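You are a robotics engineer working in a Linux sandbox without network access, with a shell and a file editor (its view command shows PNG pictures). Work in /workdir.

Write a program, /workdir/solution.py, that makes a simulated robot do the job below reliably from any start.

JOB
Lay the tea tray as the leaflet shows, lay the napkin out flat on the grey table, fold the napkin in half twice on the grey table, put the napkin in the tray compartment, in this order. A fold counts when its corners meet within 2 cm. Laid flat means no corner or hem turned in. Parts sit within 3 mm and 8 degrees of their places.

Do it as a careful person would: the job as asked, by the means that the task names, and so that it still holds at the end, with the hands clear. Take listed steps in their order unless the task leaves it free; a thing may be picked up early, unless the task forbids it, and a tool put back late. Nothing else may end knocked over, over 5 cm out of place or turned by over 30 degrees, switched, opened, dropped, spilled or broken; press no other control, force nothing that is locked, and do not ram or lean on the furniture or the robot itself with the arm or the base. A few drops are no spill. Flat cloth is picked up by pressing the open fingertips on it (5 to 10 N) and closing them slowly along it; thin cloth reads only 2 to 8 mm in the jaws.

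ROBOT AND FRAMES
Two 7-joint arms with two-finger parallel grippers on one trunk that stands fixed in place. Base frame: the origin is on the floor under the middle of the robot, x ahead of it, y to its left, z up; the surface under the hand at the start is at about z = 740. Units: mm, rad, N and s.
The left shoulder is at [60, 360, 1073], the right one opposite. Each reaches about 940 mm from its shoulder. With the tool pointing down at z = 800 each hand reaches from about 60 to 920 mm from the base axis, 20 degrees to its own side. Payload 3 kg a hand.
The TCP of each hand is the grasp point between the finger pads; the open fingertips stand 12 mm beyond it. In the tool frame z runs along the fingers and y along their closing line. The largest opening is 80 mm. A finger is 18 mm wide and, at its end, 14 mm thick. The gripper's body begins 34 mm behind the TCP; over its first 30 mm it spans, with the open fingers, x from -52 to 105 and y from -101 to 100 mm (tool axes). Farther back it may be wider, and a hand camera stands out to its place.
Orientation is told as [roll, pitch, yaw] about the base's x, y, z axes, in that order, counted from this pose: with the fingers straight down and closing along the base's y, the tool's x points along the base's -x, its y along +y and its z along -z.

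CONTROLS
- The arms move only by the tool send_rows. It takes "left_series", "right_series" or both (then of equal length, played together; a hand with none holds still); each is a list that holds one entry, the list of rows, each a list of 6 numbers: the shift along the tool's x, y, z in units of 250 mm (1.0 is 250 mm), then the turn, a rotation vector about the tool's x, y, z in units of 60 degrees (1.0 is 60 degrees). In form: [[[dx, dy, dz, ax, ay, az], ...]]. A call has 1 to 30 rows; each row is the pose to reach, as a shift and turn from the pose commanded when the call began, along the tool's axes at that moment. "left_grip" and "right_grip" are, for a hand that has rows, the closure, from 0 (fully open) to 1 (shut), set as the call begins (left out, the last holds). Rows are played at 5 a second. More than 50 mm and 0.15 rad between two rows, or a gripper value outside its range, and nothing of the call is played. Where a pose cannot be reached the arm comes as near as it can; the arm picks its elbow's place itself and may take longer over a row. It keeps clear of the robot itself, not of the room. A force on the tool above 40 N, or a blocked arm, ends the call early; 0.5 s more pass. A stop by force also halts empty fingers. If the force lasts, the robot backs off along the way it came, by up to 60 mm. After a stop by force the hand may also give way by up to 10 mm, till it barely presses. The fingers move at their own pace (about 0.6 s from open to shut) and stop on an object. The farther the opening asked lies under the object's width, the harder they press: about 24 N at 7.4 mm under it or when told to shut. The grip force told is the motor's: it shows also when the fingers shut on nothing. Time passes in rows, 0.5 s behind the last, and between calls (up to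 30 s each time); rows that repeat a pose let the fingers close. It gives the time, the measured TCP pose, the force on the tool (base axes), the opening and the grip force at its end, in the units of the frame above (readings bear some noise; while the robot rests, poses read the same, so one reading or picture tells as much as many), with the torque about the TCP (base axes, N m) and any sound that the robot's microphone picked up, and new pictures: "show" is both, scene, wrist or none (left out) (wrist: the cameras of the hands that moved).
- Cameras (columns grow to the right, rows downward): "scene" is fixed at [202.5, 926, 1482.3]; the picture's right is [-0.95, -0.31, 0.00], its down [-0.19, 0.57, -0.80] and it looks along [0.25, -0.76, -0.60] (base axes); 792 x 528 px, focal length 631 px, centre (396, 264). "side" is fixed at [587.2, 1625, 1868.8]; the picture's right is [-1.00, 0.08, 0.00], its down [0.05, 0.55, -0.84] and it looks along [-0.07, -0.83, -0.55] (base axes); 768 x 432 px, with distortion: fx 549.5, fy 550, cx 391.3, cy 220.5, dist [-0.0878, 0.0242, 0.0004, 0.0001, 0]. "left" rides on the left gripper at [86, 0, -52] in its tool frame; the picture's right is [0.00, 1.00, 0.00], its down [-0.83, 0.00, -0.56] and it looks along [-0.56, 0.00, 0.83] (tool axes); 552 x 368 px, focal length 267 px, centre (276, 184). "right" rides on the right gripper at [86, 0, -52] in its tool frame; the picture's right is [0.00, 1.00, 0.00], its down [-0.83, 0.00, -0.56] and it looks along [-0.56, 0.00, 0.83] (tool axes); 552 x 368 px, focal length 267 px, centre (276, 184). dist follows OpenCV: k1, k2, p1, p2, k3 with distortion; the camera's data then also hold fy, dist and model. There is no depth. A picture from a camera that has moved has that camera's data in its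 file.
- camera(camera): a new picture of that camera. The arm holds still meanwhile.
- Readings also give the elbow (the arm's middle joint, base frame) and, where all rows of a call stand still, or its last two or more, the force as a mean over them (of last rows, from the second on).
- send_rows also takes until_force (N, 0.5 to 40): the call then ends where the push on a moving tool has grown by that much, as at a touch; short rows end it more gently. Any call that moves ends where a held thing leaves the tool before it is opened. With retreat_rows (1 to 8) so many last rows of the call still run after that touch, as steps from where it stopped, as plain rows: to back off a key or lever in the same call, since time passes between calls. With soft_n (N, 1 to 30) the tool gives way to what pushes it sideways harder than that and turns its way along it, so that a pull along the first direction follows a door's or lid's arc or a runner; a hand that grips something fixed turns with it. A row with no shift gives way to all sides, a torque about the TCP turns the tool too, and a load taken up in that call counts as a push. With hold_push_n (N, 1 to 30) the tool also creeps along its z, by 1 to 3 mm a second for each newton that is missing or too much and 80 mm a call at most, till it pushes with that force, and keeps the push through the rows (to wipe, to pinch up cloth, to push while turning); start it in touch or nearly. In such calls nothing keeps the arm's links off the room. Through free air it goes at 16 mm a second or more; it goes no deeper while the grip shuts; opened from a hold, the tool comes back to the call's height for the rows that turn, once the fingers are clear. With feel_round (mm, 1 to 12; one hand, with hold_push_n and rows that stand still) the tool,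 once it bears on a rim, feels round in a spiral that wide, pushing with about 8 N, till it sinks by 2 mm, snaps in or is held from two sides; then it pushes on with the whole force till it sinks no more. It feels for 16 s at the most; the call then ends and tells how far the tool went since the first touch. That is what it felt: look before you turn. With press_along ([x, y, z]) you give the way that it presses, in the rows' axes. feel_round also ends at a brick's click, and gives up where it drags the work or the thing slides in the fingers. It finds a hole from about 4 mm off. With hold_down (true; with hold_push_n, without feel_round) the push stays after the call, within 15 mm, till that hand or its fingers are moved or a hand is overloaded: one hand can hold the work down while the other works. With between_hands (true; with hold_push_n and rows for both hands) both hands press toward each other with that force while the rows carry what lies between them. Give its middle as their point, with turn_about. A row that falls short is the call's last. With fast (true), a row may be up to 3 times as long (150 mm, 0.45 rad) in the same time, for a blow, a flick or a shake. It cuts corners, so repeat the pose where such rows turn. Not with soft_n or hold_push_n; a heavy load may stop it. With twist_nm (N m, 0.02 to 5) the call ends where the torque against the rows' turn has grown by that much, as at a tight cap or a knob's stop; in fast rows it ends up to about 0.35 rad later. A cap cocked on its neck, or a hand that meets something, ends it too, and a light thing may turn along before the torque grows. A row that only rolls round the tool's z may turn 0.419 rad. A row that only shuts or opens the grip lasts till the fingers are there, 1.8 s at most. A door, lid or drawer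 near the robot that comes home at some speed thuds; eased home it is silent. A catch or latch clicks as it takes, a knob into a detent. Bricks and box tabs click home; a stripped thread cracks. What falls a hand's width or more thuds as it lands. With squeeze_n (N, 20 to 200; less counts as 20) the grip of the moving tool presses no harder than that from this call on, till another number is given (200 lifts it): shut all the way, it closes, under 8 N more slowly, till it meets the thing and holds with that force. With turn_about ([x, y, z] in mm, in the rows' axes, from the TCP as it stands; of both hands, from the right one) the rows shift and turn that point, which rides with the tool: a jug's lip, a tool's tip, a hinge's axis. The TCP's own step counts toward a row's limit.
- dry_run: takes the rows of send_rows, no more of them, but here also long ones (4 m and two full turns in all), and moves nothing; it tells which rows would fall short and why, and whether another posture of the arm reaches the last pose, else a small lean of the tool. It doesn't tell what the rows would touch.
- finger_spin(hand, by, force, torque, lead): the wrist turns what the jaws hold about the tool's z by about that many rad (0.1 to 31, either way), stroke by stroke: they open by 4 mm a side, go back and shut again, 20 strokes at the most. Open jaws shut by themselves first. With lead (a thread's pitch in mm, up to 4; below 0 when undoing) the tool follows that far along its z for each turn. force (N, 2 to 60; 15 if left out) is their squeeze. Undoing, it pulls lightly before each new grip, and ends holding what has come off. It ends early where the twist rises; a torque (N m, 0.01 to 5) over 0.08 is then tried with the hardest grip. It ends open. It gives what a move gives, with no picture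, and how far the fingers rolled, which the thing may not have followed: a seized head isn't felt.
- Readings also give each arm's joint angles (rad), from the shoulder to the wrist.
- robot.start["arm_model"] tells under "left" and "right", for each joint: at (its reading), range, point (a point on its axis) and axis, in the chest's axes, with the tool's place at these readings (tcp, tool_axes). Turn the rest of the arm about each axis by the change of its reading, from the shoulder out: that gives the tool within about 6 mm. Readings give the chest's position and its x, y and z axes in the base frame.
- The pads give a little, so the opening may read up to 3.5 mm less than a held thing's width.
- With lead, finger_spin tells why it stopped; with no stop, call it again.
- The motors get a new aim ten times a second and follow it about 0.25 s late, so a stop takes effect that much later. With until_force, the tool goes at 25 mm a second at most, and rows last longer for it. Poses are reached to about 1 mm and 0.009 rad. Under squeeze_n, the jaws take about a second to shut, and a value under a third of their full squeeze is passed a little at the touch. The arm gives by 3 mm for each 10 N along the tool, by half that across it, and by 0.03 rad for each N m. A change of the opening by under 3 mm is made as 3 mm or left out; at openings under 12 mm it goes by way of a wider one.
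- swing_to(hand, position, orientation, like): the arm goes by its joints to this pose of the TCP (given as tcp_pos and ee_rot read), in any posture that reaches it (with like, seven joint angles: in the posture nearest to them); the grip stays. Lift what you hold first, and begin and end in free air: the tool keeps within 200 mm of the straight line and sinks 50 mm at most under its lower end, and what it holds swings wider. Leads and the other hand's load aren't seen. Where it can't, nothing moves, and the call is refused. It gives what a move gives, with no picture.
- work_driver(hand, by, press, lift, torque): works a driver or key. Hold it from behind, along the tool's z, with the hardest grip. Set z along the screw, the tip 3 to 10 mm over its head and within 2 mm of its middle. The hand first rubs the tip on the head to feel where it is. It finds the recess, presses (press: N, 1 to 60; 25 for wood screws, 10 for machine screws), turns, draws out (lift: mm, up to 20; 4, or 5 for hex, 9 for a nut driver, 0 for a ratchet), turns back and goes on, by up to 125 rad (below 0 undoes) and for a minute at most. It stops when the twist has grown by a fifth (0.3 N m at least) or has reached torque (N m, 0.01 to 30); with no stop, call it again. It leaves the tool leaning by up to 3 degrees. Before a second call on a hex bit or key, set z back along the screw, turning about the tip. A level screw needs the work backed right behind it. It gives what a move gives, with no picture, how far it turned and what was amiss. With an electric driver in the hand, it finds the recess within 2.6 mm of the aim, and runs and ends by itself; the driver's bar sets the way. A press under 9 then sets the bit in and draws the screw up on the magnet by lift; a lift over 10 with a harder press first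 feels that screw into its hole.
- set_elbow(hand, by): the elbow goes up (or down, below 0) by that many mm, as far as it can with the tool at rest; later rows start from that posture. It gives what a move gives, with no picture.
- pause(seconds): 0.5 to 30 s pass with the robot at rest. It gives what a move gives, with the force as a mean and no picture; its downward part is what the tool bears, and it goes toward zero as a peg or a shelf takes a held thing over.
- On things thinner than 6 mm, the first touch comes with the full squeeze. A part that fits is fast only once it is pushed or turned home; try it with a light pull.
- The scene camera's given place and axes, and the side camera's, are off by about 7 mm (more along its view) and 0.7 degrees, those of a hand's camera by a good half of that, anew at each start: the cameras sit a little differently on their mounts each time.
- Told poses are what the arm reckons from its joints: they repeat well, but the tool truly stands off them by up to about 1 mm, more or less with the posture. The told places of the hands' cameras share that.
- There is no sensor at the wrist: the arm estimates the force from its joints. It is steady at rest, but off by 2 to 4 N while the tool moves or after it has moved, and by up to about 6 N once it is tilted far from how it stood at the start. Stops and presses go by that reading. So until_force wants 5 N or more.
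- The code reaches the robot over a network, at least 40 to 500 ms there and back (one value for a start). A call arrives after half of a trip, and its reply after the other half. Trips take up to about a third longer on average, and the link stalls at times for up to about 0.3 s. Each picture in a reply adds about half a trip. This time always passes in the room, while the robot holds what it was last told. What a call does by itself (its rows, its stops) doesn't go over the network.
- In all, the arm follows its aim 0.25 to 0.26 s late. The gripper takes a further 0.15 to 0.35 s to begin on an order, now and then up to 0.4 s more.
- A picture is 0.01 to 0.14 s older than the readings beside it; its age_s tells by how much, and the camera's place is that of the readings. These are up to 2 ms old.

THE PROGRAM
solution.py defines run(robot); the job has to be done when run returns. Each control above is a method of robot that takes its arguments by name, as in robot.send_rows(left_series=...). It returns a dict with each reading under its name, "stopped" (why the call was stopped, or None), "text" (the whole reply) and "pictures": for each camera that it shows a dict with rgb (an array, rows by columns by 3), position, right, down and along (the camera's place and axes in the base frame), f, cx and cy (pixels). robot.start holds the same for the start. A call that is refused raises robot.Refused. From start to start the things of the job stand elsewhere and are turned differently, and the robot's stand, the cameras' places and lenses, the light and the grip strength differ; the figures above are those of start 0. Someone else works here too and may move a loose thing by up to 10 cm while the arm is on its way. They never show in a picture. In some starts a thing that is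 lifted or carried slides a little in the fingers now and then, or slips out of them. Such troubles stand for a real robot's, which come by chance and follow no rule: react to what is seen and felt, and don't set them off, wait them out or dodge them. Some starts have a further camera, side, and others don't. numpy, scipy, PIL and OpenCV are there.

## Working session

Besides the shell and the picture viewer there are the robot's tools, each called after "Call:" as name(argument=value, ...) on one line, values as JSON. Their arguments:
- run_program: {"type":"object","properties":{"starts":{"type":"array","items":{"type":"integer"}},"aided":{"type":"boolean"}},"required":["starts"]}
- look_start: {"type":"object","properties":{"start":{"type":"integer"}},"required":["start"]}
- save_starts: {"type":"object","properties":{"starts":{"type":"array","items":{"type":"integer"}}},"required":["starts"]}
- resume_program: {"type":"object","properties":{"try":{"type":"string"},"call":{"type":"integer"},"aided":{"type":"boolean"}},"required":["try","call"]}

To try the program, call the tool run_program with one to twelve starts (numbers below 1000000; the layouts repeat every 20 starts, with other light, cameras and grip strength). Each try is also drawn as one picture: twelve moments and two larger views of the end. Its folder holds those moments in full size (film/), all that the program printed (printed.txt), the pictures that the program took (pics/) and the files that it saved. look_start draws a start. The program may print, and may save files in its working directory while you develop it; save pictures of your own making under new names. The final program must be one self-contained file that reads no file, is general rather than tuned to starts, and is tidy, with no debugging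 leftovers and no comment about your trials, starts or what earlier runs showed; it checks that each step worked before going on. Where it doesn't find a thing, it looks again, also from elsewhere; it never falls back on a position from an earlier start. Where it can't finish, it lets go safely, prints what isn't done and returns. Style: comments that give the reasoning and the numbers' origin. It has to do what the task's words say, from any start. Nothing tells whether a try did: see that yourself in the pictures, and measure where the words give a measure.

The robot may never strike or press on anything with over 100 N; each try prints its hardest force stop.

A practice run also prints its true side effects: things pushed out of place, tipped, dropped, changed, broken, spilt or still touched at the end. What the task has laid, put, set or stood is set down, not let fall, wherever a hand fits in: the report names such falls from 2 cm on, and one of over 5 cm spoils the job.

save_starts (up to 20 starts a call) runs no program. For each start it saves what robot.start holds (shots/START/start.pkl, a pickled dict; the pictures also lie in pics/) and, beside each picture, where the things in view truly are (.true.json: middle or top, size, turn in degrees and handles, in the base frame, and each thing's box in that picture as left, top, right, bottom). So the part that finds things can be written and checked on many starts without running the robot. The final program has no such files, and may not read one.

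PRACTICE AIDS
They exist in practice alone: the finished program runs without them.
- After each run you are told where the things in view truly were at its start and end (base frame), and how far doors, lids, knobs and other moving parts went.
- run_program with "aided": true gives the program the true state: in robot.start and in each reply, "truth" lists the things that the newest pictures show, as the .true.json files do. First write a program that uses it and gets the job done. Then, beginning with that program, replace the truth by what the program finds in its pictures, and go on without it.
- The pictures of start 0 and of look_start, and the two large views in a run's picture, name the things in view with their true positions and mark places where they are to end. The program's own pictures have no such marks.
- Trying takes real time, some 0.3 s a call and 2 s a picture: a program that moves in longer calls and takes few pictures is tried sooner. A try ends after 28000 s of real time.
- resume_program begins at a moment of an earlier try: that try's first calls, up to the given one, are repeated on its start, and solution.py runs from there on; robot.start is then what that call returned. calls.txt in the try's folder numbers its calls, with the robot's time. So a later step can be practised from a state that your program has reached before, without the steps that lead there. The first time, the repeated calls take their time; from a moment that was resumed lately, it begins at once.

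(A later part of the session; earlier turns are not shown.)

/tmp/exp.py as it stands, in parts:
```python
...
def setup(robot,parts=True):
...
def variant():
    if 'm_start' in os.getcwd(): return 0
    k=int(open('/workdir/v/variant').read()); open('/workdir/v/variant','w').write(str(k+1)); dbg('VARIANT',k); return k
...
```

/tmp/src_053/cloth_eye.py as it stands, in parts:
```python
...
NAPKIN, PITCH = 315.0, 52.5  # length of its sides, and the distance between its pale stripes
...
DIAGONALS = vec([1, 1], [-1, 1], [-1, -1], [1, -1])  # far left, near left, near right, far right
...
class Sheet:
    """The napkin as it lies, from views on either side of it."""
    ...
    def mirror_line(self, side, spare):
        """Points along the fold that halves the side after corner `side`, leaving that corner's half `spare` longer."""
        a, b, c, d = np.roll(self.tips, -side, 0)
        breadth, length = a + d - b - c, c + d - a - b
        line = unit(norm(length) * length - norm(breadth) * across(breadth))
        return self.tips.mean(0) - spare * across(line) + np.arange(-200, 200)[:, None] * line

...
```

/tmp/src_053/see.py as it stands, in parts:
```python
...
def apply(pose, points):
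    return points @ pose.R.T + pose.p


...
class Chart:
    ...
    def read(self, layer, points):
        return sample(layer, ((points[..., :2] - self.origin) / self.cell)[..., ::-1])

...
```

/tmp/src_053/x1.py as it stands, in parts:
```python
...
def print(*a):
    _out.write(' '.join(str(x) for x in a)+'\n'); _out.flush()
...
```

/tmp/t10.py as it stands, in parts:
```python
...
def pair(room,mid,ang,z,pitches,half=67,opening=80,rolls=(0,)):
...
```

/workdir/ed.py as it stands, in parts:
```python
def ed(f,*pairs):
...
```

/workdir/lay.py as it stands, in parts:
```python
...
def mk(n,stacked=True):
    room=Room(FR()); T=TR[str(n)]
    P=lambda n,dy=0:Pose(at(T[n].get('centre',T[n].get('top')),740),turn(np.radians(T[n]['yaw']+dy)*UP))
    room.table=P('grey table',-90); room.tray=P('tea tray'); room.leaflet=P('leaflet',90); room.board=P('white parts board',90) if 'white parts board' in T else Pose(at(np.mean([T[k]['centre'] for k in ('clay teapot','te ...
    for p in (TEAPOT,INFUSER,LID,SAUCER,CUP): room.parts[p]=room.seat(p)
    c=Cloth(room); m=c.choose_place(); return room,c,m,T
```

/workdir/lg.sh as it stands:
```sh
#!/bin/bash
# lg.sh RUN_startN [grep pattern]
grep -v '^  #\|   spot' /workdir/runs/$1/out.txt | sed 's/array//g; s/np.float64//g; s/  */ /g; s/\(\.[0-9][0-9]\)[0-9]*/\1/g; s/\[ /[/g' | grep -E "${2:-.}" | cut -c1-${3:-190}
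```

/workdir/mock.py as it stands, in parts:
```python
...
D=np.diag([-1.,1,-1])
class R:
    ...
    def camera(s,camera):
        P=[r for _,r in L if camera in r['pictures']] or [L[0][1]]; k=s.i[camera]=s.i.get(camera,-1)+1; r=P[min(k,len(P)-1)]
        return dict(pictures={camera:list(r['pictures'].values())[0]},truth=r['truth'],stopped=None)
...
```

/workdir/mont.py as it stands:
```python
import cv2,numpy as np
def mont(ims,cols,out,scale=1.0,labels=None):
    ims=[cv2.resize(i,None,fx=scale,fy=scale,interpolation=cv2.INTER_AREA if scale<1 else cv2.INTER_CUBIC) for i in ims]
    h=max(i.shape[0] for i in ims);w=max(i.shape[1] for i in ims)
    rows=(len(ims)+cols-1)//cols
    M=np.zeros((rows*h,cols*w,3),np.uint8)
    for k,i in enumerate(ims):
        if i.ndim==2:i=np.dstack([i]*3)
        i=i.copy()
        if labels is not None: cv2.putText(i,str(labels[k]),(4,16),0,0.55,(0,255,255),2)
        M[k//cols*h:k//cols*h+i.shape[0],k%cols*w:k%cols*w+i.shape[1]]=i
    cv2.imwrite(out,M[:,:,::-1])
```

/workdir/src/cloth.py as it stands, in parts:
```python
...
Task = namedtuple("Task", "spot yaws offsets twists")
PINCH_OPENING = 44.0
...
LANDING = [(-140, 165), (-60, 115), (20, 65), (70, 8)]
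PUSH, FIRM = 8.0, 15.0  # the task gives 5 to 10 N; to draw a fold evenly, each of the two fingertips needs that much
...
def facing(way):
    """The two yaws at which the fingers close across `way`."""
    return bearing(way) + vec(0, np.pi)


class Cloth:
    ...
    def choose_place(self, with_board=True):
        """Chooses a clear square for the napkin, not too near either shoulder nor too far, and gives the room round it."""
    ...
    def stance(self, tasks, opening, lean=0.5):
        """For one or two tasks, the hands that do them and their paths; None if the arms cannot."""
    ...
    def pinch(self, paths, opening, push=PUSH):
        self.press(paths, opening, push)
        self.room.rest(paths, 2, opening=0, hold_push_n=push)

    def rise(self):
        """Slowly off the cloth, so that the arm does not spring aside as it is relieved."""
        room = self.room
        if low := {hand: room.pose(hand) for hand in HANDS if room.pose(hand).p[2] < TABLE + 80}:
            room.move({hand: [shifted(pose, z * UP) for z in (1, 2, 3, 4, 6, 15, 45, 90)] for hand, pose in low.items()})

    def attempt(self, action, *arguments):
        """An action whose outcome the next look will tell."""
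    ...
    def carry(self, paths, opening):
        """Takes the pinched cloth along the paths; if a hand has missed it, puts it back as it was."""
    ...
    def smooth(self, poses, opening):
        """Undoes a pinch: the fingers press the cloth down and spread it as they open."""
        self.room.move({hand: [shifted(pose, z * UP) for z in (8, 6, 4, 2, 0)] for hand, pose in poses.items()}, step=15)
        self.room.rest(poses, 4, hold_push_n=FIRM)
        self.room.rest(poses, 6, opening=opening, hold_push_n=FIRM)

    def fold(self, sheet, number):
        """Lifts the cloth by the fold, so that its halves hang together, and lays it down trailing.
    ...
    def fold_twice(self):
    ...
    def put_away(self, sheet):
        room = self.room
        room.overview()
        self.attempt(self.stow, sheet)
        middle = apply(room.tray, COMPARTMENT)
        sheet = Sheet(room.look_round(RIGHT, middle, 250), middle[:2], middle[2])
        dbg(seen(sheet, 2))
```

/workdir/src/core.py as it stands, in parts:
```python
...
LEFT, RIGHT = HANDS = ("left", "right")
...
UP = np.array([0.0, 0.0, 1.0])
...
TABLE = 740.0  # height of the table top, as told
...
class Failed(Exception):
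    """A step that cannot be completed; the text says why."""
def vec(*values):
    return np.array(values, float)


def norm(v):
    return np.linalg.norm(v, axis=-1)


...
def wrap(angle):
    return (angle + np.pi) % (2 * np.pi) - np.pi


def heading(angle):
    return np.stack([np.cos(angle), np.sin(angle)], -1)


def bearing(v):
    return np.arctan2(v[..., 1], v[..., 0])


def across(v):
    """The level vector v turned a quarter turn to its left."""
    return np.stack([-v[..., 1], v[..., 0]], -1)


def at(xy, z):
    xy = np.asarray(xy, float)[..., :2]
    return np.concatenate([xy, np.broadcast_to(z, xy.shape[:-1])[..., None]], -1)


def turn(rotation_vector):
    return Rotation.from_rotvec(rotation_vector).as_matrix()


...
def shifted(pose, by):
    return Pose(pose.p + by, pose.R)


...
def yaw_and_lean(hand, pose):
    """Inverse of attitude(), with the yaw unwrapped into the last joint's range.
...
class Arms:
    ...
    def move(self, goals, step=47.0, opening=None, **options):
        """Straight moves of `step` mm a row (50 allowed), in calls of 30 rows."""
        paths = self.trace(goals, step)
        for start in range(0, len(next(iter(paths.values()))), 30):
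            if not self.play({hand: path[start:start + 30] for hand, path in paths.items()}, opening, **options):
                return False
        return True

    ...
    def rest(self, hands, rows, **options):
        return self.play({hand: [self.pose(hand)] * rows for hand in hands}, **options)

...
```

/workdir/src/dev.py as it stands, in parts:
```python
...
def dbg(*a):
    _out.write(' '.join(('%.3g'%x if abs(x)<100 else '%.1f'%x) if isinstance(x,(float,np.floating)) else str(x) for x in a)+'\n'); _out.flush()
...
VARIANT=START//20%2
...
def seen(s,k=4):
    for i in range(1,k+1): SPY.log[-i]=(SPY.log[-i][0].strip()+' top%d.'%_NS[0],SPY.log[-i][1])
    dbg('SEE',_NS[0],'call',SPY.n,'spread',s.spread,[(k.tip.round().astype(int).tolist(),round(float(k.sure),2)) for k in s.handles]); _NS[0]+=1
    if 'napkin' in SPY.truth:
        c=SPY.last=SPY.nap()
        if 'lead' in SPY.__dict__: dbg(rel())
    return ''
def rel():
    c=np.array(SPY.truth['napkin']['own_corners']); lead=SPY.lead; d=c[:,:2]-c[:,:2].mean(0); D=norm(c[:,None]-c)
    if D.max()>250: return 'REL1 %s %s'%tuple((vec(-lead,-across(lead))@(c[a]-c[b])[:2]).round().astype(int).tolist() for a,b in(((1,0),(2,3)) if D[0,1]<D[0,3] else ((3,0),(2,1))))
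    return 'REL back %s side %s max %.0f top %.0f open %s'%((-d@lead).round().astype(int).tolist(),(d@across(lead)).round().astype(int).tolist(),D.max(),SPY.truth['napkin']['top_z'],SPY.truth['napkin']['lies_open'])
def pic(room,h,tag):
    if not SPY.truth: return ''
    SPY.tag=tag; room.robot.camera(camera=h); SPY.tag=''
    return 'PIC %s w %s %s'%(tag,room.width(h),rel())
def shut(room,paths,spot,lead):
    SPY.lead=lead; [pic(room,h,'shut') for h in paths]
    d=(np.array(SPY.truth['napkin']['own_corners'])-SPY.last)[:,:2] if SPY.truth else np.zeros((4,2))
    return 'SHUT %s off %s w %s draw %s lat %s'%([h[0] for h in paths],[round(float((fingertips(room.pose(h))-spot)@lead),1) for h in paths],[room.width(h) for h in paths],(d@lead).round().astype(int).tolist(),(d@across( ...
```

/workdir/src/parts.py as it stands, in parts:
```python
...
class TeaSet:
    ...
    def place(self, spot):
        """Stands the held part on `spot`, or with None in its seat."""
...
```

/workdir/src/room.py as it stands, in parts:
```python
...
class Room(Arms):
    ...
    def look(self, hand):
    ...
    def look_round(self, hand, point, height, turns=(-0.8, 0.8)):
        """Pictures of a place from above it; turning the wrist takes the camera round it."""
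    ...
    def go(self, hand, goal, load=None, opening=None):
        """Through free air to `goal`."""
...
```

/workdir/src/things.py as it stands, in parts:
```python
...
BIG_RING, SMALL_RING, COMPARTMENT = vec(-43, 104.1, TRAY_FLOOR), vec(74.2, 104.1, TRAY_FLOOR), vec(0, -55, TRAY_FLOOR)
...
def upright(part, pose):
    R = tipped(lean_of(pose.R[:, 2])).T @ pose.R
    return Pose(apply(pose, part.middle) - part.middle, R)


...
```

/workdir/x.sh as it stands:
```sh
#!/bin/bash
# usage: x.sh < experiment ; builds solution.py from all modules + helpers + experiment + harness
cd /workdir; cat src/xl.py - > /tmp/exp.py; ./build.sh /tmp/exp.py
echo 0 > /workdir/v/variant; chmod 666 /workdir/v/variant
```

View /workdir/v/a.jpg

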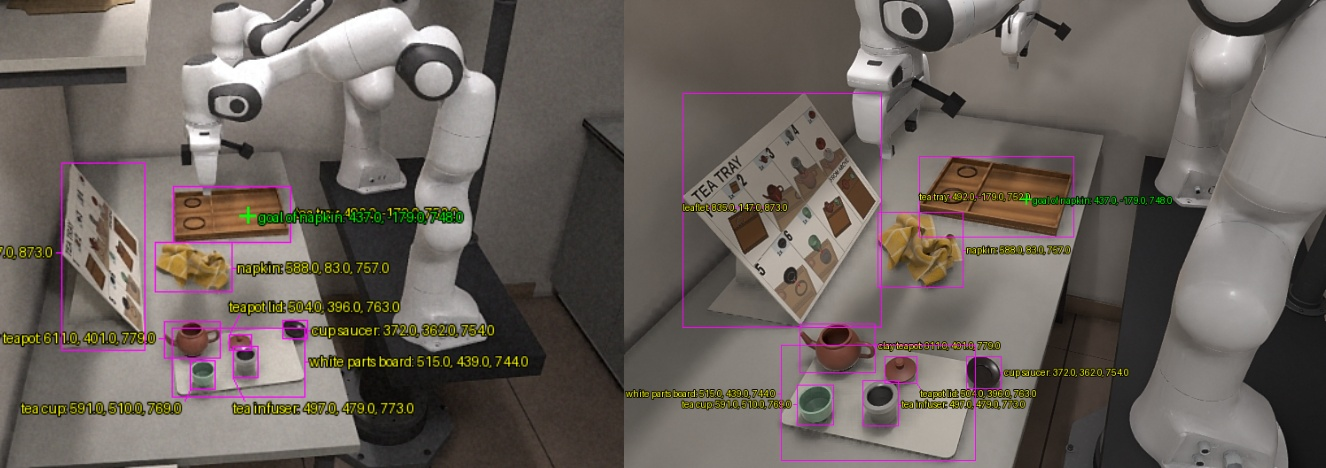

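```bash
cd /workdir; for r in 046_start4 047_start4 048_start4 049_start4 050_start4 054_start4 055_start4 056_start4; do echo == $r; ./lg.sh $r 'REL|SHUT' 125 | sed 's/ open.*//' | tail -7; done; for d in runs/053_start*; do r=${d#runs/}; if grep -q 'REL back' $d/out.txt; then echo == $r; ./lg.sh $r '^REL|SHUT' 125| sed 's/ open.*//'; fi; done
```

```text
== 046_start4
REL back [-10, -3, 4, 9] side [8, -2, -6, 1] z [764, 765, 762, 777] max 24 top 925.0
REL back [-2, -1, 8, -6] side [6, -3, -4, 0] z [741, 741, 741, 744] max 14 top 766.0
== 047_start4
REL back [-28, 1, 7, 20] side [-5, -1, 8, -2] z [758, 759, 757, 769] max 50 top 927.0
REL back [-4, -1, 6, -2] side [3, -9, 5, 1] z [741, 741, 741, 743] max 15 top 764.0
REL back [-32, -13, 15, 29] side [5, 12, 12, -29] z [837, 845, 837, 845] max 70 top 1003.0
REL back [0, -4, 5, -1] side [14, 13, 8, -35] z [749, 750, 749, 753] max 48 top 773.0
== 048_start4
REL back [-7, 1, -1, 8] side [6, -9, 1, 2] z [765, 765, 763, 780] max 21 top 927.0
REL back [-5, 6, 8, -9] side [2, -18, 7, 8] z [741, 741, 741, 741] max 29 top 765.0
REL back [-10, 4, -2, 8] side [7, -11, 1, 3] z [849, 849, 849, 867] max 26 top 1008.0
REL back [7, 9, 10, -27] side [4, -15, 1, 10] z [749, 750, 749, 749] max 44 top 776.0
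== 049_start4
REL back [-4, -1, 6, -2] side [3, -9, 5, 1] z [741, 741, 741, 743] max 15 top 764.0
REL back [-17, 0, 2, 16] side [2, -7, 4, 1] z [904, 902, 901, 913] max 34 top 1014.0
REL back [-7, 3, 7, -3] side [10, -9, 2, -4] z [749, 749, 749, 753] max 21 top 787.0
REL back [-6, 3, 7, -4] side [8, -11, 1, 2] z [749, 749, 749, 751] max 21 top 770.0
REL back [-6, 3, 7, -4] side [8, -10, 1, 2] z [749, 749, 749, 751] max 20 top 771.0
== 050_start4
REL back [-3, 1, 8, -7] side [4, -9, 3, 2] z [741, 741, 741, 743] max 15 top 775.0
REL back [-20, -12, 11, 21] side [-3, -5, 7, 1] z [828, 835, 836, 856] max 49 top 1005.0
REL back [6, 2, 5, -13] side [-1, -4, 4, 1] z [749, 750, 749, 752] max 19 top 775.0
REL back [6, 2, 5, -13] side [-1, -4, 4, 1] z [749, 750, 749, 752] max 19 top 775.0
== 054_start4
REL back [0, 0, -6, 6] side [-8, 1, 6, 1] max 15 top 761
SHUT ['l'] off [3.2] w [6.5] draw [-10, -8, -10, -7] lat [17, 17, 18, 15]
PIC hang w 4.0 REL back [2, 2, 5, -8] side [-13, -5, 6, 12] max 36 top 1001
PIC down w 3.6 REL back [12, 9, -1, -21] side [-14, -1, 8, 7] max 39 top 787
PIC
== 055_start4
REL back [0, 0, -6, 6] side [-8, 1, 6, 1] max 15 top 761
SHUT ['l'] off [3.4] w [4.7] draw [-32, -32, -34, -35] lat [-2, -2, -3, -2]
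PIC hang w 4.7 REL back [0, 0, -1, 1] side [-8, 2, 4, 1] max 16 top 1008
PIC down w 4.7 REL back [11, 10, -17, -4] side [-5, 4, 4, -3] max 30 top 793
PIC
== 056_start4
REL back [0, 0, -6, 6] side [-8, 1, 6, 1] max 15 top 761
SHUT ['l'] off [2.8] w [4.3] draw [-12, -21, -33, -25] lat [18, 10, 6, 8]
PIC hang w 4.3 REL back [-12, -2, 4, 10] side [0, 0, 3, -3] max 33 top 1010
PIC down w 4.3 REL back [-8, -6, 4, 10] side [0, 3, 1, -4] max 20 top 797
PIC
== 053_start12
SHUT ['r', 'l'] off [-1.4, -1.7] w [2.2, 1.9] draw [-20, 16, 16, -22] lat [-5, -4, 1, 0]
REL1 [9, -2] [3, 0]
SHUT ['l'] off [0.8] w [3.1] draw [31, 36, -34, -32] lat [2, 1, 0, 1]
REL back [13, -2, -19, 8] side [-9, 0, 15, -6] max 39 top 771
SHUT ['r'] off [-0.4] w [1.7] draw [0, 0, 0, 0] lat [0, 0, 0, 0]
REL back [70, -54, -24, 8] side [18, 65, 23, -106] max 182 top 791
== 053_start26
SHUT ['r', 'l'] off [-1.1, -0.4] w [2.5, 5.9] draw [-20, -19, 14, 17] lat [-3, -1, -1, -1]
REL1 [-8, 322] [0, 320]
SHUT ['l'] off [1.7] w [3.2] draw [-31, 36, 37, -31] lat [0, -3, -4, 0]
REL back [3, 15, 1, -20] side [8, -28, 12, 7] max 50 top 781
SHUT ['r'] off [-2.8] w [4.7] draw [20, 24, 25, 13] lat [1, 5, -3, 2]
REL back [10, 11, -9, -12] side [4, -17, 21, -8] max 43 top 783
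== 053_start28
SHUT ['r', 'l'] off [-1.3, -1.0] w [2.1, 2.4] draw [-21, -20, 16, 31] lat [4, -1, 2, 2]
REL1 [10, 327] [22, 301]
SHUT ['l'] off [1.9] w [7.0] draw [-31, 33, 36, -29] lat [0, 0, 0, 2]
REL back [5, 11, -7, -10] side [0, -5, 8, -2] max 22 top 761
SHUT ['r'] off [-3.1] w [9.8] draw [24, 27, 26, 24] lat [3, -1, -1, 5]
REL back [1, 13, -13, -1] side [5, -8, 8, -5] max 32 top 786
== 053_start7
SHUT ['r', 'l'] off [-1.5, -1.2] w [3.2, 1.9] draw [-22, -20, 16, 17] lat [4, -3, -3, 1]
REL1 [-14, 323] [1, 324]
SHUT ['l'] off [0.2] w [3.8] draw [-32, 38, 38, -32] lat [0, -2, -3, 2]
REL back [1, 4, -1, -3] side [8, -34, 13, 14] max 49 top 782
SHUT ['l'] off [0.7] w [0.0] draw [0, 0, 0, 0] lat [0, 0, 0, 0]
REL back [1, 5, -2, -3] side [6, -34, 15, 13] max 49 top 782
```

```bash
cd /workdir; cat > /tmp/e3.py <<'E'
def run(robot):
    room,c=setup(robot,False); v=variant()
    sheet=c.look(); oc=SPY.last[:,:2].mean(0)
    line=sheet.mirror_line(2,0); a0=bearing(line[1]-line[0])
    lead=max(heading(a0+np.pi/4+np.arange(4)*np.pi/2),key=lambda d:d@(oc-sheet.middle)); SPY.lead=lead; dbg(rel(),'mid',(oc-sheet.middle)@lead)
    d=[72,84,72][v%3]
    spot=oc-d*lead
    goal=apply(room.tray,COMPARTMENT)-at(spot,TABLE)
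    for twist in sorted(wrap(bearing(room.tray.R[:,0])+np.pi/4-bearing(lead))+np.arange(-4,5)*np.pi/2,key=abs):
        way=heading(bearing(lead)+twist); w=d-40
        landing=[goal+at((a+112-d)*way,h) for a,h in((-140,145),(-80,100),(-15,w+28),(30,w+14),(12,w/2+6),(0,6))]
        offsets=vec(0*UP,20*UP,200*UP,at(landing[0],200),*landing)
        if paths:=c.stance([Task(spot,facing(across(lead)),offsets,twist*(np.arange(len(offsets))>2))],80): break
    [(h,p)]=paths.items()
    c.pinch(paths,80,FIRM); dbg(shut(room,paths,spot,lead))
    room.move({h:p[1]},step=15); room.move({h:p[2]},step=20); dbg(pic(room,h,'hang')); SPY.tag='hang'; robot.camera(camera='scene'); SPY.tag=''
    room.move({h:p[3:-2]},step=20); SPY.lead=way; dbg(pic(room,h,'over'))
    room.move({h:p[-2:]},step=8); dbg(pic(room,h,'down'))
    c.smooth({h:shifted(p[-1],-6*UP)},80); dbg(pic(room,h,'open')); c.rise(); c.go({},80)
    middle=apply(room.tray,COMPARTMENT)
    sheet=Sheet(room.look_round(RIGHT,middle,200),middle[:2],middle[2]); dbg(seen(sheet,2))
E
./x.sh < /tmp/e3.py; python3 mock.py 056_4
```

```text
2005 solution.py
calls 21 time 4 ok
```

Call:
resume_program(try="046_start4", call=141, aided=true)

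```text
start 4: the program ran to its end; ended at 335 s after 35 calls; force stops 0; side effects: none; picture: runs/059_start4/film.png
truly, at the start (base frame, mm): tea tray middle [487.0, -267.0, 752.0], turned -155.0 degrees; clay teapot middle [574.0, 445.0, 779.0], turned -70.0 degrees; tea infuser middle [434.0, 510.0, 773.0], turned -89.0 degrees; teapot lid middle [435.0, 426.0, 763.0], turned -89.0 degrees; cup saucer middle [319.0, 388.0, 756.0], turned 29.0 degrees; tea cup middle [351.0, 514.0, 769.0], turned -89.0 degrees; napkin middle [508.0, 66.0, 761.0], its own corners [[414.0, 42.0, 741.0], [453.0, 141.0, 741.0], [524.0, 125.0, 743.0], [541.0, -47.0, 741.0]], 28% lying open; grey table top [585.0, 58.0, 740.0], turned 90.0 degrees; tray compartment top [464.0, -217.0, 748.0], turned -155.0 degrees; leaflet middle [809.0, 93.0, 873.0], turned -90.0 degrees
truly, at the end (base frame, mm): tea tray middle [487.0, -267.0, 752.0], turned -155.0 degrees; clay teapot middle [574.0, 445.0, 779.0], turned -70.0 degrees; tea infuser middle [434.0, 510.0, 773.0], turned -89.0 degrees; teapot lid middle [435.0, 426.0, 763.0], turned -89.0 degrees; cup saucer middle [319.0, 388.0, 756.0], turned 29.0 degrees; tea cup middle [351.0, 514.0, 769.0], turned -89.0 degrees; napkin middle [479.0, -227.0, 755.0], its own corners [[574.0, -263.0, 749.0], [571.0, -257.0, 750.0], [571.0, -243.0, 750.0], [566.0, -255.0, 756.0]], 24% lying open; grey table top [585.0, 58.0, 740.0], turned 90.0 degrees; tray compartment top [464.0, -217.0, 748.0], turned -155.0 degrees; white parts board middle [449.0, 469.0, 744.0], turned -89.0 degrees
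```

Call:
resume_program(try="046_start4", call=141, aided=true)

```text
start 4: the program ran to its end; ended at 338 s after 35 calls; force stops 0; side effects: none; picture: runs/060_start4/film.png
truly, at the start (base frame, mm): tea tray middle [487.0, -267.0, 752.0], turned -155.0 degrees; clay teapot middle [574.0, 445.0, 779.0], turned -70.0 degrees; tea infuser middle [434.0, 510.0, 773.0], turned -89.0 degrees; teapot lid middle [435.0, 426.0, 763.0], turned -89.0 degrees; cup saucer middle [319.0, 388.0, 756.0], turned 29.0 degrees; tea cup middle [351.0, 514.0, 769.0], turned -89.0 degrees; napkin middle [508.0, 66.0, 761.0], its own corners [[414.0, 42.0, 741.0], [453.0, 141.0, 741.0], [524.0, 125.0, 743.0], [541.0, -47.0, 741.0]], 28% lying open; grey table top [585.0, 58.0, 740.0], turned 90.0 degrees; tray compartment top [464.0, -217.0, 748.0], turned -155.0 degrees; leaflet middle [809.0, 93.0, 873.0], turned -90.0 degrees
truly, at the end (base frame, mm): tea tray middle [487.0, -267.0, 752.0], turned -155.0 degrees; clay teapot middle [574.0, 445.0, 779.0], turned -70.0 degrees; tea infuser middle [434.0, 510.0, 773.0], turned -89.0 degrees; teapot lid middle [435.0, 426.0, 763.0], turned -89.0 degrees; cup saucer middle [319.0, 388.0, 756.0], turned 29.0 degrees; tea cup middle [351.0, 514.0, 769.0], turned -89.0 degrees; napkin middle [487.0, -228.0, 761.0], its own corners [[558.0, -245.0, 749.0], [569.0, -254.0, 756.0], [566.0, -244.0, 754.0], [560.0, -252.0, 756.0]], 19% lying open; grey table top [585.0, 58.0, 740.0], turned 90.0 degrees; tray compartment top [464.0, -217.0, 748.0], turned -155.0 degrees; white parts board middle [449.0, 469.0, 744.0], turned -89.0 degrees
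```

```bash
cd /workdir; for r in 059 060; do ./lg.sh ${r}_start4 'VARI|REL|SHUT|Err|Fail' 150; done; python3 crop.py 6 220 059_4:shut,hang@1,over,down,open,top1@0 060_4:shut,hang@1,over,down,open,top1@0
```

```text
VARIANT 0
REL back [-5, 1, 0, 5] side [-6, 1, 9, -4] max 15 top 761 open 0.26 mid 106.2
SHUT ['r'] off [-0.0] w [4.0] draw [-38, -38, -38, -37] lat [5, 4, 3, 3]
PIC hang w 3.6 REL back [0, 0, 3, -3] side [-4, -2, 10, -3] max 19 top 974 open 0.09
PIC over w 3.6 REL back [-1, 1, 2, -2] side [-5, -3, 10, -2] max 19 top 828 open 0.14
PIC down w 3.6 REL back [-5, -2, 5, 3] side [-7, -2, 10, -1] max 20 top 800 open 0.15
PIC open w 79.6 REL back [-6, -3, 5, 4] side [-6, -2, 10, -1] max 20 top 786 open 0.24
REL back [-6, -1, 3, 4] side [-7, -2, 11, -2] max 20 top 782 open 0.24
VARIANT 1
REL back [-5, 1, 0, 5] side [-6, 1, 9, -4] max 15 top 761 open 0.26 mid 106.4
SHUT ['r'] off [0.6] w [4.3] draw [-37, -37, -37, -37] lat [4, 4, 2, 3]
PIC hang w 4.0 REL back [9, 5, -8, -6] side [-6, 1, 7, -2] max 33 top 970 open 0.1
PIC over w 4.0 REL back [19, 1, -11, -9] side [-6, 1, 6, -2] max 38 top 836 open 0.12
PIC down w 4.0 REL back [7, -8, -1, 1] side [-1, -3, 7, -3] max 18 top 795 open 0.11
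PIC open w 79.6 REL back [9, -8, -1, 1] side [1, -3, 4, -2] max 18 top 790 open 0.18
REL back [6, -7, -1, 2] side [2, -3, 5, -4] max 16 top 786 open 0.19
```

View /workdir/v/a.jpg

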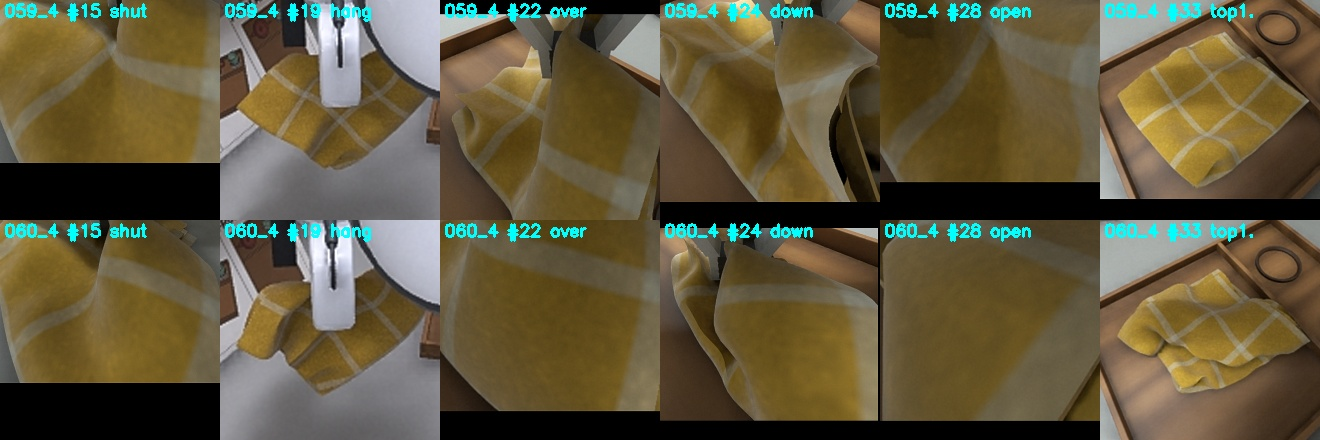

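```bash
cd /workdir; cat > /tmp/t11.py <<'E'
src=open('/tmp/t10.py').read().split("if __name__")[0]; exec(src)
for n in range(0,20):
    room,c,m,T=mk(n); room.napkin=np.zeros((0,3))
    if m<20: c.choose_place(False)
    print(n,c.place.astype(int),'f1',[int(pair(room,c.place+70*across(heading(np.radians(a))),np.radians(a),8,(0,),150,44)) for a in (20,30,45,135,150,160)],'f2',[[int(pair(room,c.place,np.radians(a),0,p,66)) for p in ((0,),(0,-.13))] for a in (45,60,70,110,120,135)])
E
python3 /tmp/t11.py
```

```text
0 [546 128] f1 [18, 29, 56, -99, -99, -99] f2 [[-60, -23], [-35, -9], [-21, 7], [-12, 34], [-8, 30], [-26, 1]]
1 [540 104] f1 [19, 31, 61, 96, 61, 34] f2 [[-55, -22], [-31, -5], [-17, 12], [-9, 37], [-6, 27], [-28, 0]]
2 [546  86] f1 [17, 31, 62, 92, 58, 29] f2 [[-53, -20], [-29, -2], [-15, 15], [-9, 38], [-8, 24], [-30, -3]]
3 [504 146] f1 [29, 38, 59, -99, 71, 50] f2 [[-61, -25], [-36, -10], [-21, 6], [-6, 39], [-3, 37], [-21, 8]]
4 [528 116] f1 [22, 34, 61, 99, 64, 39] f2 [[-57, -22], [-32, -6], [-18, 10], [-8, 38], [-4, 30], [-26, 2]]
5 [498 116] f1 [30, 41, 63, 100, 68, 45] f2 [[-55, -21], [-30, -4], [-16, 12], [-2, 43], [-1, 33], [-23, 5]]
6 [486 122] f1 [33, 43, 63, -99, 70, -99] f2 [[-55, -21], [-31, -5], [-16, 12], [0, 43], [0, 36], [-22, 7]]
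7 [450 236] f1 [45, 49, 59, -99, -99, -99] f2 [[-77, -36], [-51, -20], [-35, -10], [-10, 34], [-8, 36], [-9, 24]]
8 [504  32] f1 [27, 46, 73, -99, -99, 30] f2 [[-41, -14], [-19, 9], [-4, 29], [2, 40], [-11, 20], [-33, -6]]
9 [546 206] f1 [19, 27, 44, -99, 75, 52] f2 [[-75, -42], [-48, -18], [-32, -6], [-21, 24], [-18, 28], [-19, 10]]
10 [498 110] f1 [30, 41, 64, 100, 67, 43] f2 [[-53, -21], [-29, -3], [-15, 14], [-1, 43], [-1, 33], [-24, 4]]
11 [552 188] f1 [17, 26, 45, -99, 72, 50] f2 [[-71, -37], [-45, -17], [-30, -3], [-20, 26], [-16, 30], [-21, 8]]
12 [534 260] f1 [24, 28, 41, -99, 86, 60] f2 [[-86, -45], [-59, -23], [-42, -15], [-27, 19], [-25, 21], [-16, 17]]
13 [480 -46] f1 [37, 61, 90, 73, 49, 33] f2 [[-29, -2], [-7, 25], [7, 43], [-4, 28], [-19, 9], [-41, -14]]
14 [540 134] f1 [20, 30, 56, 100, 65, 41] f2 [[-61, -24], [-36, -9], [-21, 6], [-12, 34], [-8, 31], [-25, 3]]
15 [564 176] f1 [14, 23, 44, -99, 69, 47] f2 [[-70, -34], [-44, -16], [-28, -2], [-20, 25], [-17, 30], [-23, 5]]
16 [480  38] f1 [33, 50, 74, 88, 61, 36] f2 [[-40, -13], [-18, 10], [-2, 30], [8, 43], [-8, 24], [-30, -3]]
17 [462   8] f1 [38, 58, 81, 84, -99, -99] f2 [[-34, -8], [-12, 18], [3, 38], [5, 40], [-10, 21], [-32, -6]]
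18 [540  80] f1 [19, 33, 63, 91, 58, 29] f2 [[-51, -20], [-28, -1], [-13, 17], [-7, 39], [-8, 24], [-30, -3]]
19 [528 164] f1 [23, 32, 53, -99, 71, 50] f2 [[-66, -31], [-40, -13], [-25, 1], [-13, 32], [-9, 36], [-21, 7]]
```

```bash
cd /workdir; cat ed.py; cat > /tmp/p.py <<'E'
from ed import ed
ed('cloth',
("    def fold(self, sheet, number):","    def fold_twice(self):"),
'''    def fold(self, sheet, number):
        """Lifts the cloth by the ends of the fold, so that its halves hang together, and lays it down trailing.

        The hands work close together only side by side, so after the first fold the cloth is turned as it hangs.
        The second needs the widest opening, or the lower ply stays behind.
        """
        longest = norm(sheet.tips - np.roll(sheet.tips, -1, 0)).argmax()
        sides, spare, opening, twists = ([2], 0, PINCH_OPENING, (-1.1, -0.9)) if number == 1 else ([longest, longest + 2], 4, 80, [0])
        # Beside the tea set or under its shoulder a hand has to move in from the hem to stand upright.
        for lean, twist, a, b, side in itertools.product((0.13, 0.28, 0.5), twists, (0, 35, 70), (0, 35, 70), sides):
            line = sheet.mirror_line(side, spare)
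            lead, line = across(line[1] - line[0]), line[sheet.chart.read(sheet.depth, line) > 11]
            middle, turns = line.mean(0), twist * np.clip(np.arange(-2, 7) / 3, 0, 1)
            landing = [at(self.place - vec(20, 0) - middle + ahead * heading(bearing(lead) + twist), height) for ahead, height in LANDING]
            offsets = vec(0 * UP, 20 * UP, *np.linspace(landing[0] * UP, landing[0], 4), *landing[1:])
            tasks = [Task(spot, facing(across(lead)), offsets + [(turn(angle * UP) - np.eye(3)) @ at(spot - middle, 0) for angle in turns], turns)
                     for spot in line[[a, -1 - b]]]
            if paths := self.stance(tasks, opening, lean):
                break
        else:
            raise Failed("the hands cannot get at the fold")
        dbg("FOLD", number, "lean", [round(norm(yaw_and_lean(h, p[0])[1]), 2) for h, p in paths.items()], "twist", twist, a, b, "len", len(line), "lead", np.degrees(bearing(lead)))
        self.pinch(paths, opening, FIRM)
        dbg(shut(self.room, paths, line[0], lead))
        self.carry(paths, opening)
        self.leads[number] = heading(bearing(lead) + twist)
        dbg(setattr(SPY, 'lead', self.leads[number]))
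        self.room.rest(paths, 2, opening=30)

    def stow(self, sheet):
        """Carries the folded napkin by its open corner, where one finger keeps the four plies from shifting."""
        room = self.room
        tip = sheet.tips[np.argmin(sheet.tips @ sum(self.leads.values()))]
        line = sheet.mirror_line(0, 0)
        lead = max(heading(bearing(line[1] - line[0]) + bearing(DIAGONALS)), key=lambda way: way @ (tip - sheet.middle))
        bite = 70 if VARIANT else 64
        spot = tip - bite * lead
        goal = apply(room.tray, COMPARTMENT) - at(spot, TABLE)
        for twist in sorted(wrap(bearing(room.tray.R[:, 0]) + bearing(DIAGONALS) - bearing(lead)), key=abs):
            landing = [goal + at((ahead + NAPKIN / 8 ** 0.5 - bite) * heading(bearing(lead) + twist), height) for ahead, height in STOWING]
            offsets = vec(0 * UP, 20 * UP, 250 * UP, at(landing[0], 250), *landing)
            if paths := self.stance([Task(spot, facing(across(lead)), offsets, twist * (np.arange(len(offsets)) > 2))], 80):
                break
        else:
            raise Failed("the hand cannot get from the napkin to the compartment")
        dbg("STOW", twist, "bite", (SPY.last[:, :2] - spot) @ lead, (SPY.last[:, :2] - spot) @ across(lead)) if SPY.truth else 0
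        self.pinch(paths, 80, FIRM)
        dbg(shut(self.room, paths, spot, lead))
        self.carry({hand: path[:-2] for hand, path in paths.items()}, 80)
        dbg(setattr(SPY, 'lead', heading(bearing(lead) + twist)))
        room.move({hand: path[-2:] for hand, path in paths.items()}, step=8)
        self.smooth({hand: shifted(path[-1], -8 * UP) for hand, path in paths.items()}, 80)

''',
"LANDING = [(-140, 165), (-60, 115), (20, 65), (70, 8)]\n",
'''LANDING = [(-125, 165), (-60, 115), (20, 65), (70, 8)]
# Held by a corner it lands the same way, but the last steps go backward, so that the corner's tip trails outward too.
STOWING = [(-150, 150), (-85, 105), (-15, 55), (28, 42), (12, 22), (0, 8)]
''',
"        self.place = self.board_home = None\n","        self.place = self.board_home = None\n        self.leads = {}  # for each fold, the way it faces\n",
"        self.attempt(self.stow, sheet)\n","        self.attempt(self.stow, sheet)\n        self.go({}, 80)\n")
ed('dev',"if D.max()>250: return 'REL1 %s %s'%tuple((vec(-lead,-across(lead))@(c[a]-c[b])[:2]).round().astype(int).tolist() for a,b in(((1,0),(2,3)) if D[0,1]<D[0,3] else ((3,0),(2,1))))",
"if D.max()>250: return 'REL1 %s %s'%tuple((vec(-lead,across(lead))@(c[a]-c[b])[:2]).round().astype(int).tolist() for a,b in(((1,0),(2,3)) if D[0,1]<D[0,3] else ((3,0),(2,1))))")
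E
python3 /tmp/p.py; cat > /tmp/e4.py <<'E'
def run(robot):
    room,c=setup(robot,True)
    c.put_away(c.fold_twice())
E
./x.sh < /tmp/e4.py; grep -n "def fold_twice" -B3 src/cloth.py; python3 mock.py 044_4 117;  grep -v '^  #' /tmp/m_start4/out.txt | cut -c1-150 | tail -20
```

```text
def ed(f,*pairs):
    p='/workdir/src/'+f+'.py'; s=open(p).read()
    for a,b in zip(pairs[::2],pairs[1::2]):
        if isinstance(a,tuple):
            i=s.index(a[0]); j=s.index(a[1],i) if a[1] else len(s); s=s[:i]+b+s[j:]
        else:
            assert s.count(a)==1,(s.count(a),a); s=s.replace(a,b)
    open(p,'w').write(s)
1993 solution.py
406-        room.move({hand: path[-2:] for hand, path in paths.items()}, step=8)
407-        self.smooth({hand: shifted(path[-1], -8 * UP) for hand, path in paths.items()}, 80)
408-
409:    def fold_twice(self):
calls 60 time 6 ok
NAP [[361, 35, 741], [371, 37, 741], [694, 34, 741], [686, 30, 742]] 0.5 754.0 [ 10.2 323.    9.  325. ] 
REL1 [3, -10] [0, -9]

FOLD 2 lean [np.float64(0.13), np.float64(0.13)] twist 0 0 0 len 135 lead -1.15
SHUT ['l', 'r'] off [0.0, -0.0] w [2, 2] draw [35, 32, -27, -28] lat [-2, -1, -1, -1]
PIC hang w 2 REL back [11, 5, -14, -2] side [-12, -5, 11, 6] max 33 top 760 open 0.27
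None
SEE 2 call 58 spread 0.0544 [([564, 189], 0.0), ([505, 187], 1.0), ([535, 43], 0.6), ([555, 61], 0.0)]
NAP [[584, 12, 741], [590, 19, 741], [609, 34, 741], [597, 29, 742]] 0.27 760.0 [ 9.2 24.2 13.  21.4] 
REL back [11, 5, -14, -2] side [-12, -5, 11, 6] max 33 top 760 open 0.27

TRAY 0.825 @[ 489 -263  740] err[1.6 3.6] y-154.9/-155
STOW 0.345 bite [56.8 47.6 23.9 35.4] [57.4 57.5 62.6 56.5]
SHUT ['r'] off [0.0] w [2] draw [-1, 0, 1, 9] lat [2, 1, -2, -11]
PIC hang w 2 REL back [-10, -8, 11, 7] side [-16, -6, 12, 10] max 39 top 1011 open 0.07
None
SEE 3 call 84 spread 0.283 [([502, -102], 0.39), ([365, -172], 1.0), ([426, -316], 0.75), ([576, -253], 0.0)]
NAP [[578, -254, 749], [575, -252, 750], [577, -235, 750], [556, -249, 752]] 0.26 778.0 [ 3.7 17.1 25.3 22.8] 
REL back [-4, -3, 14, -7] side [8, 5, 1, -14] max 25 top 778 open 0.26
```

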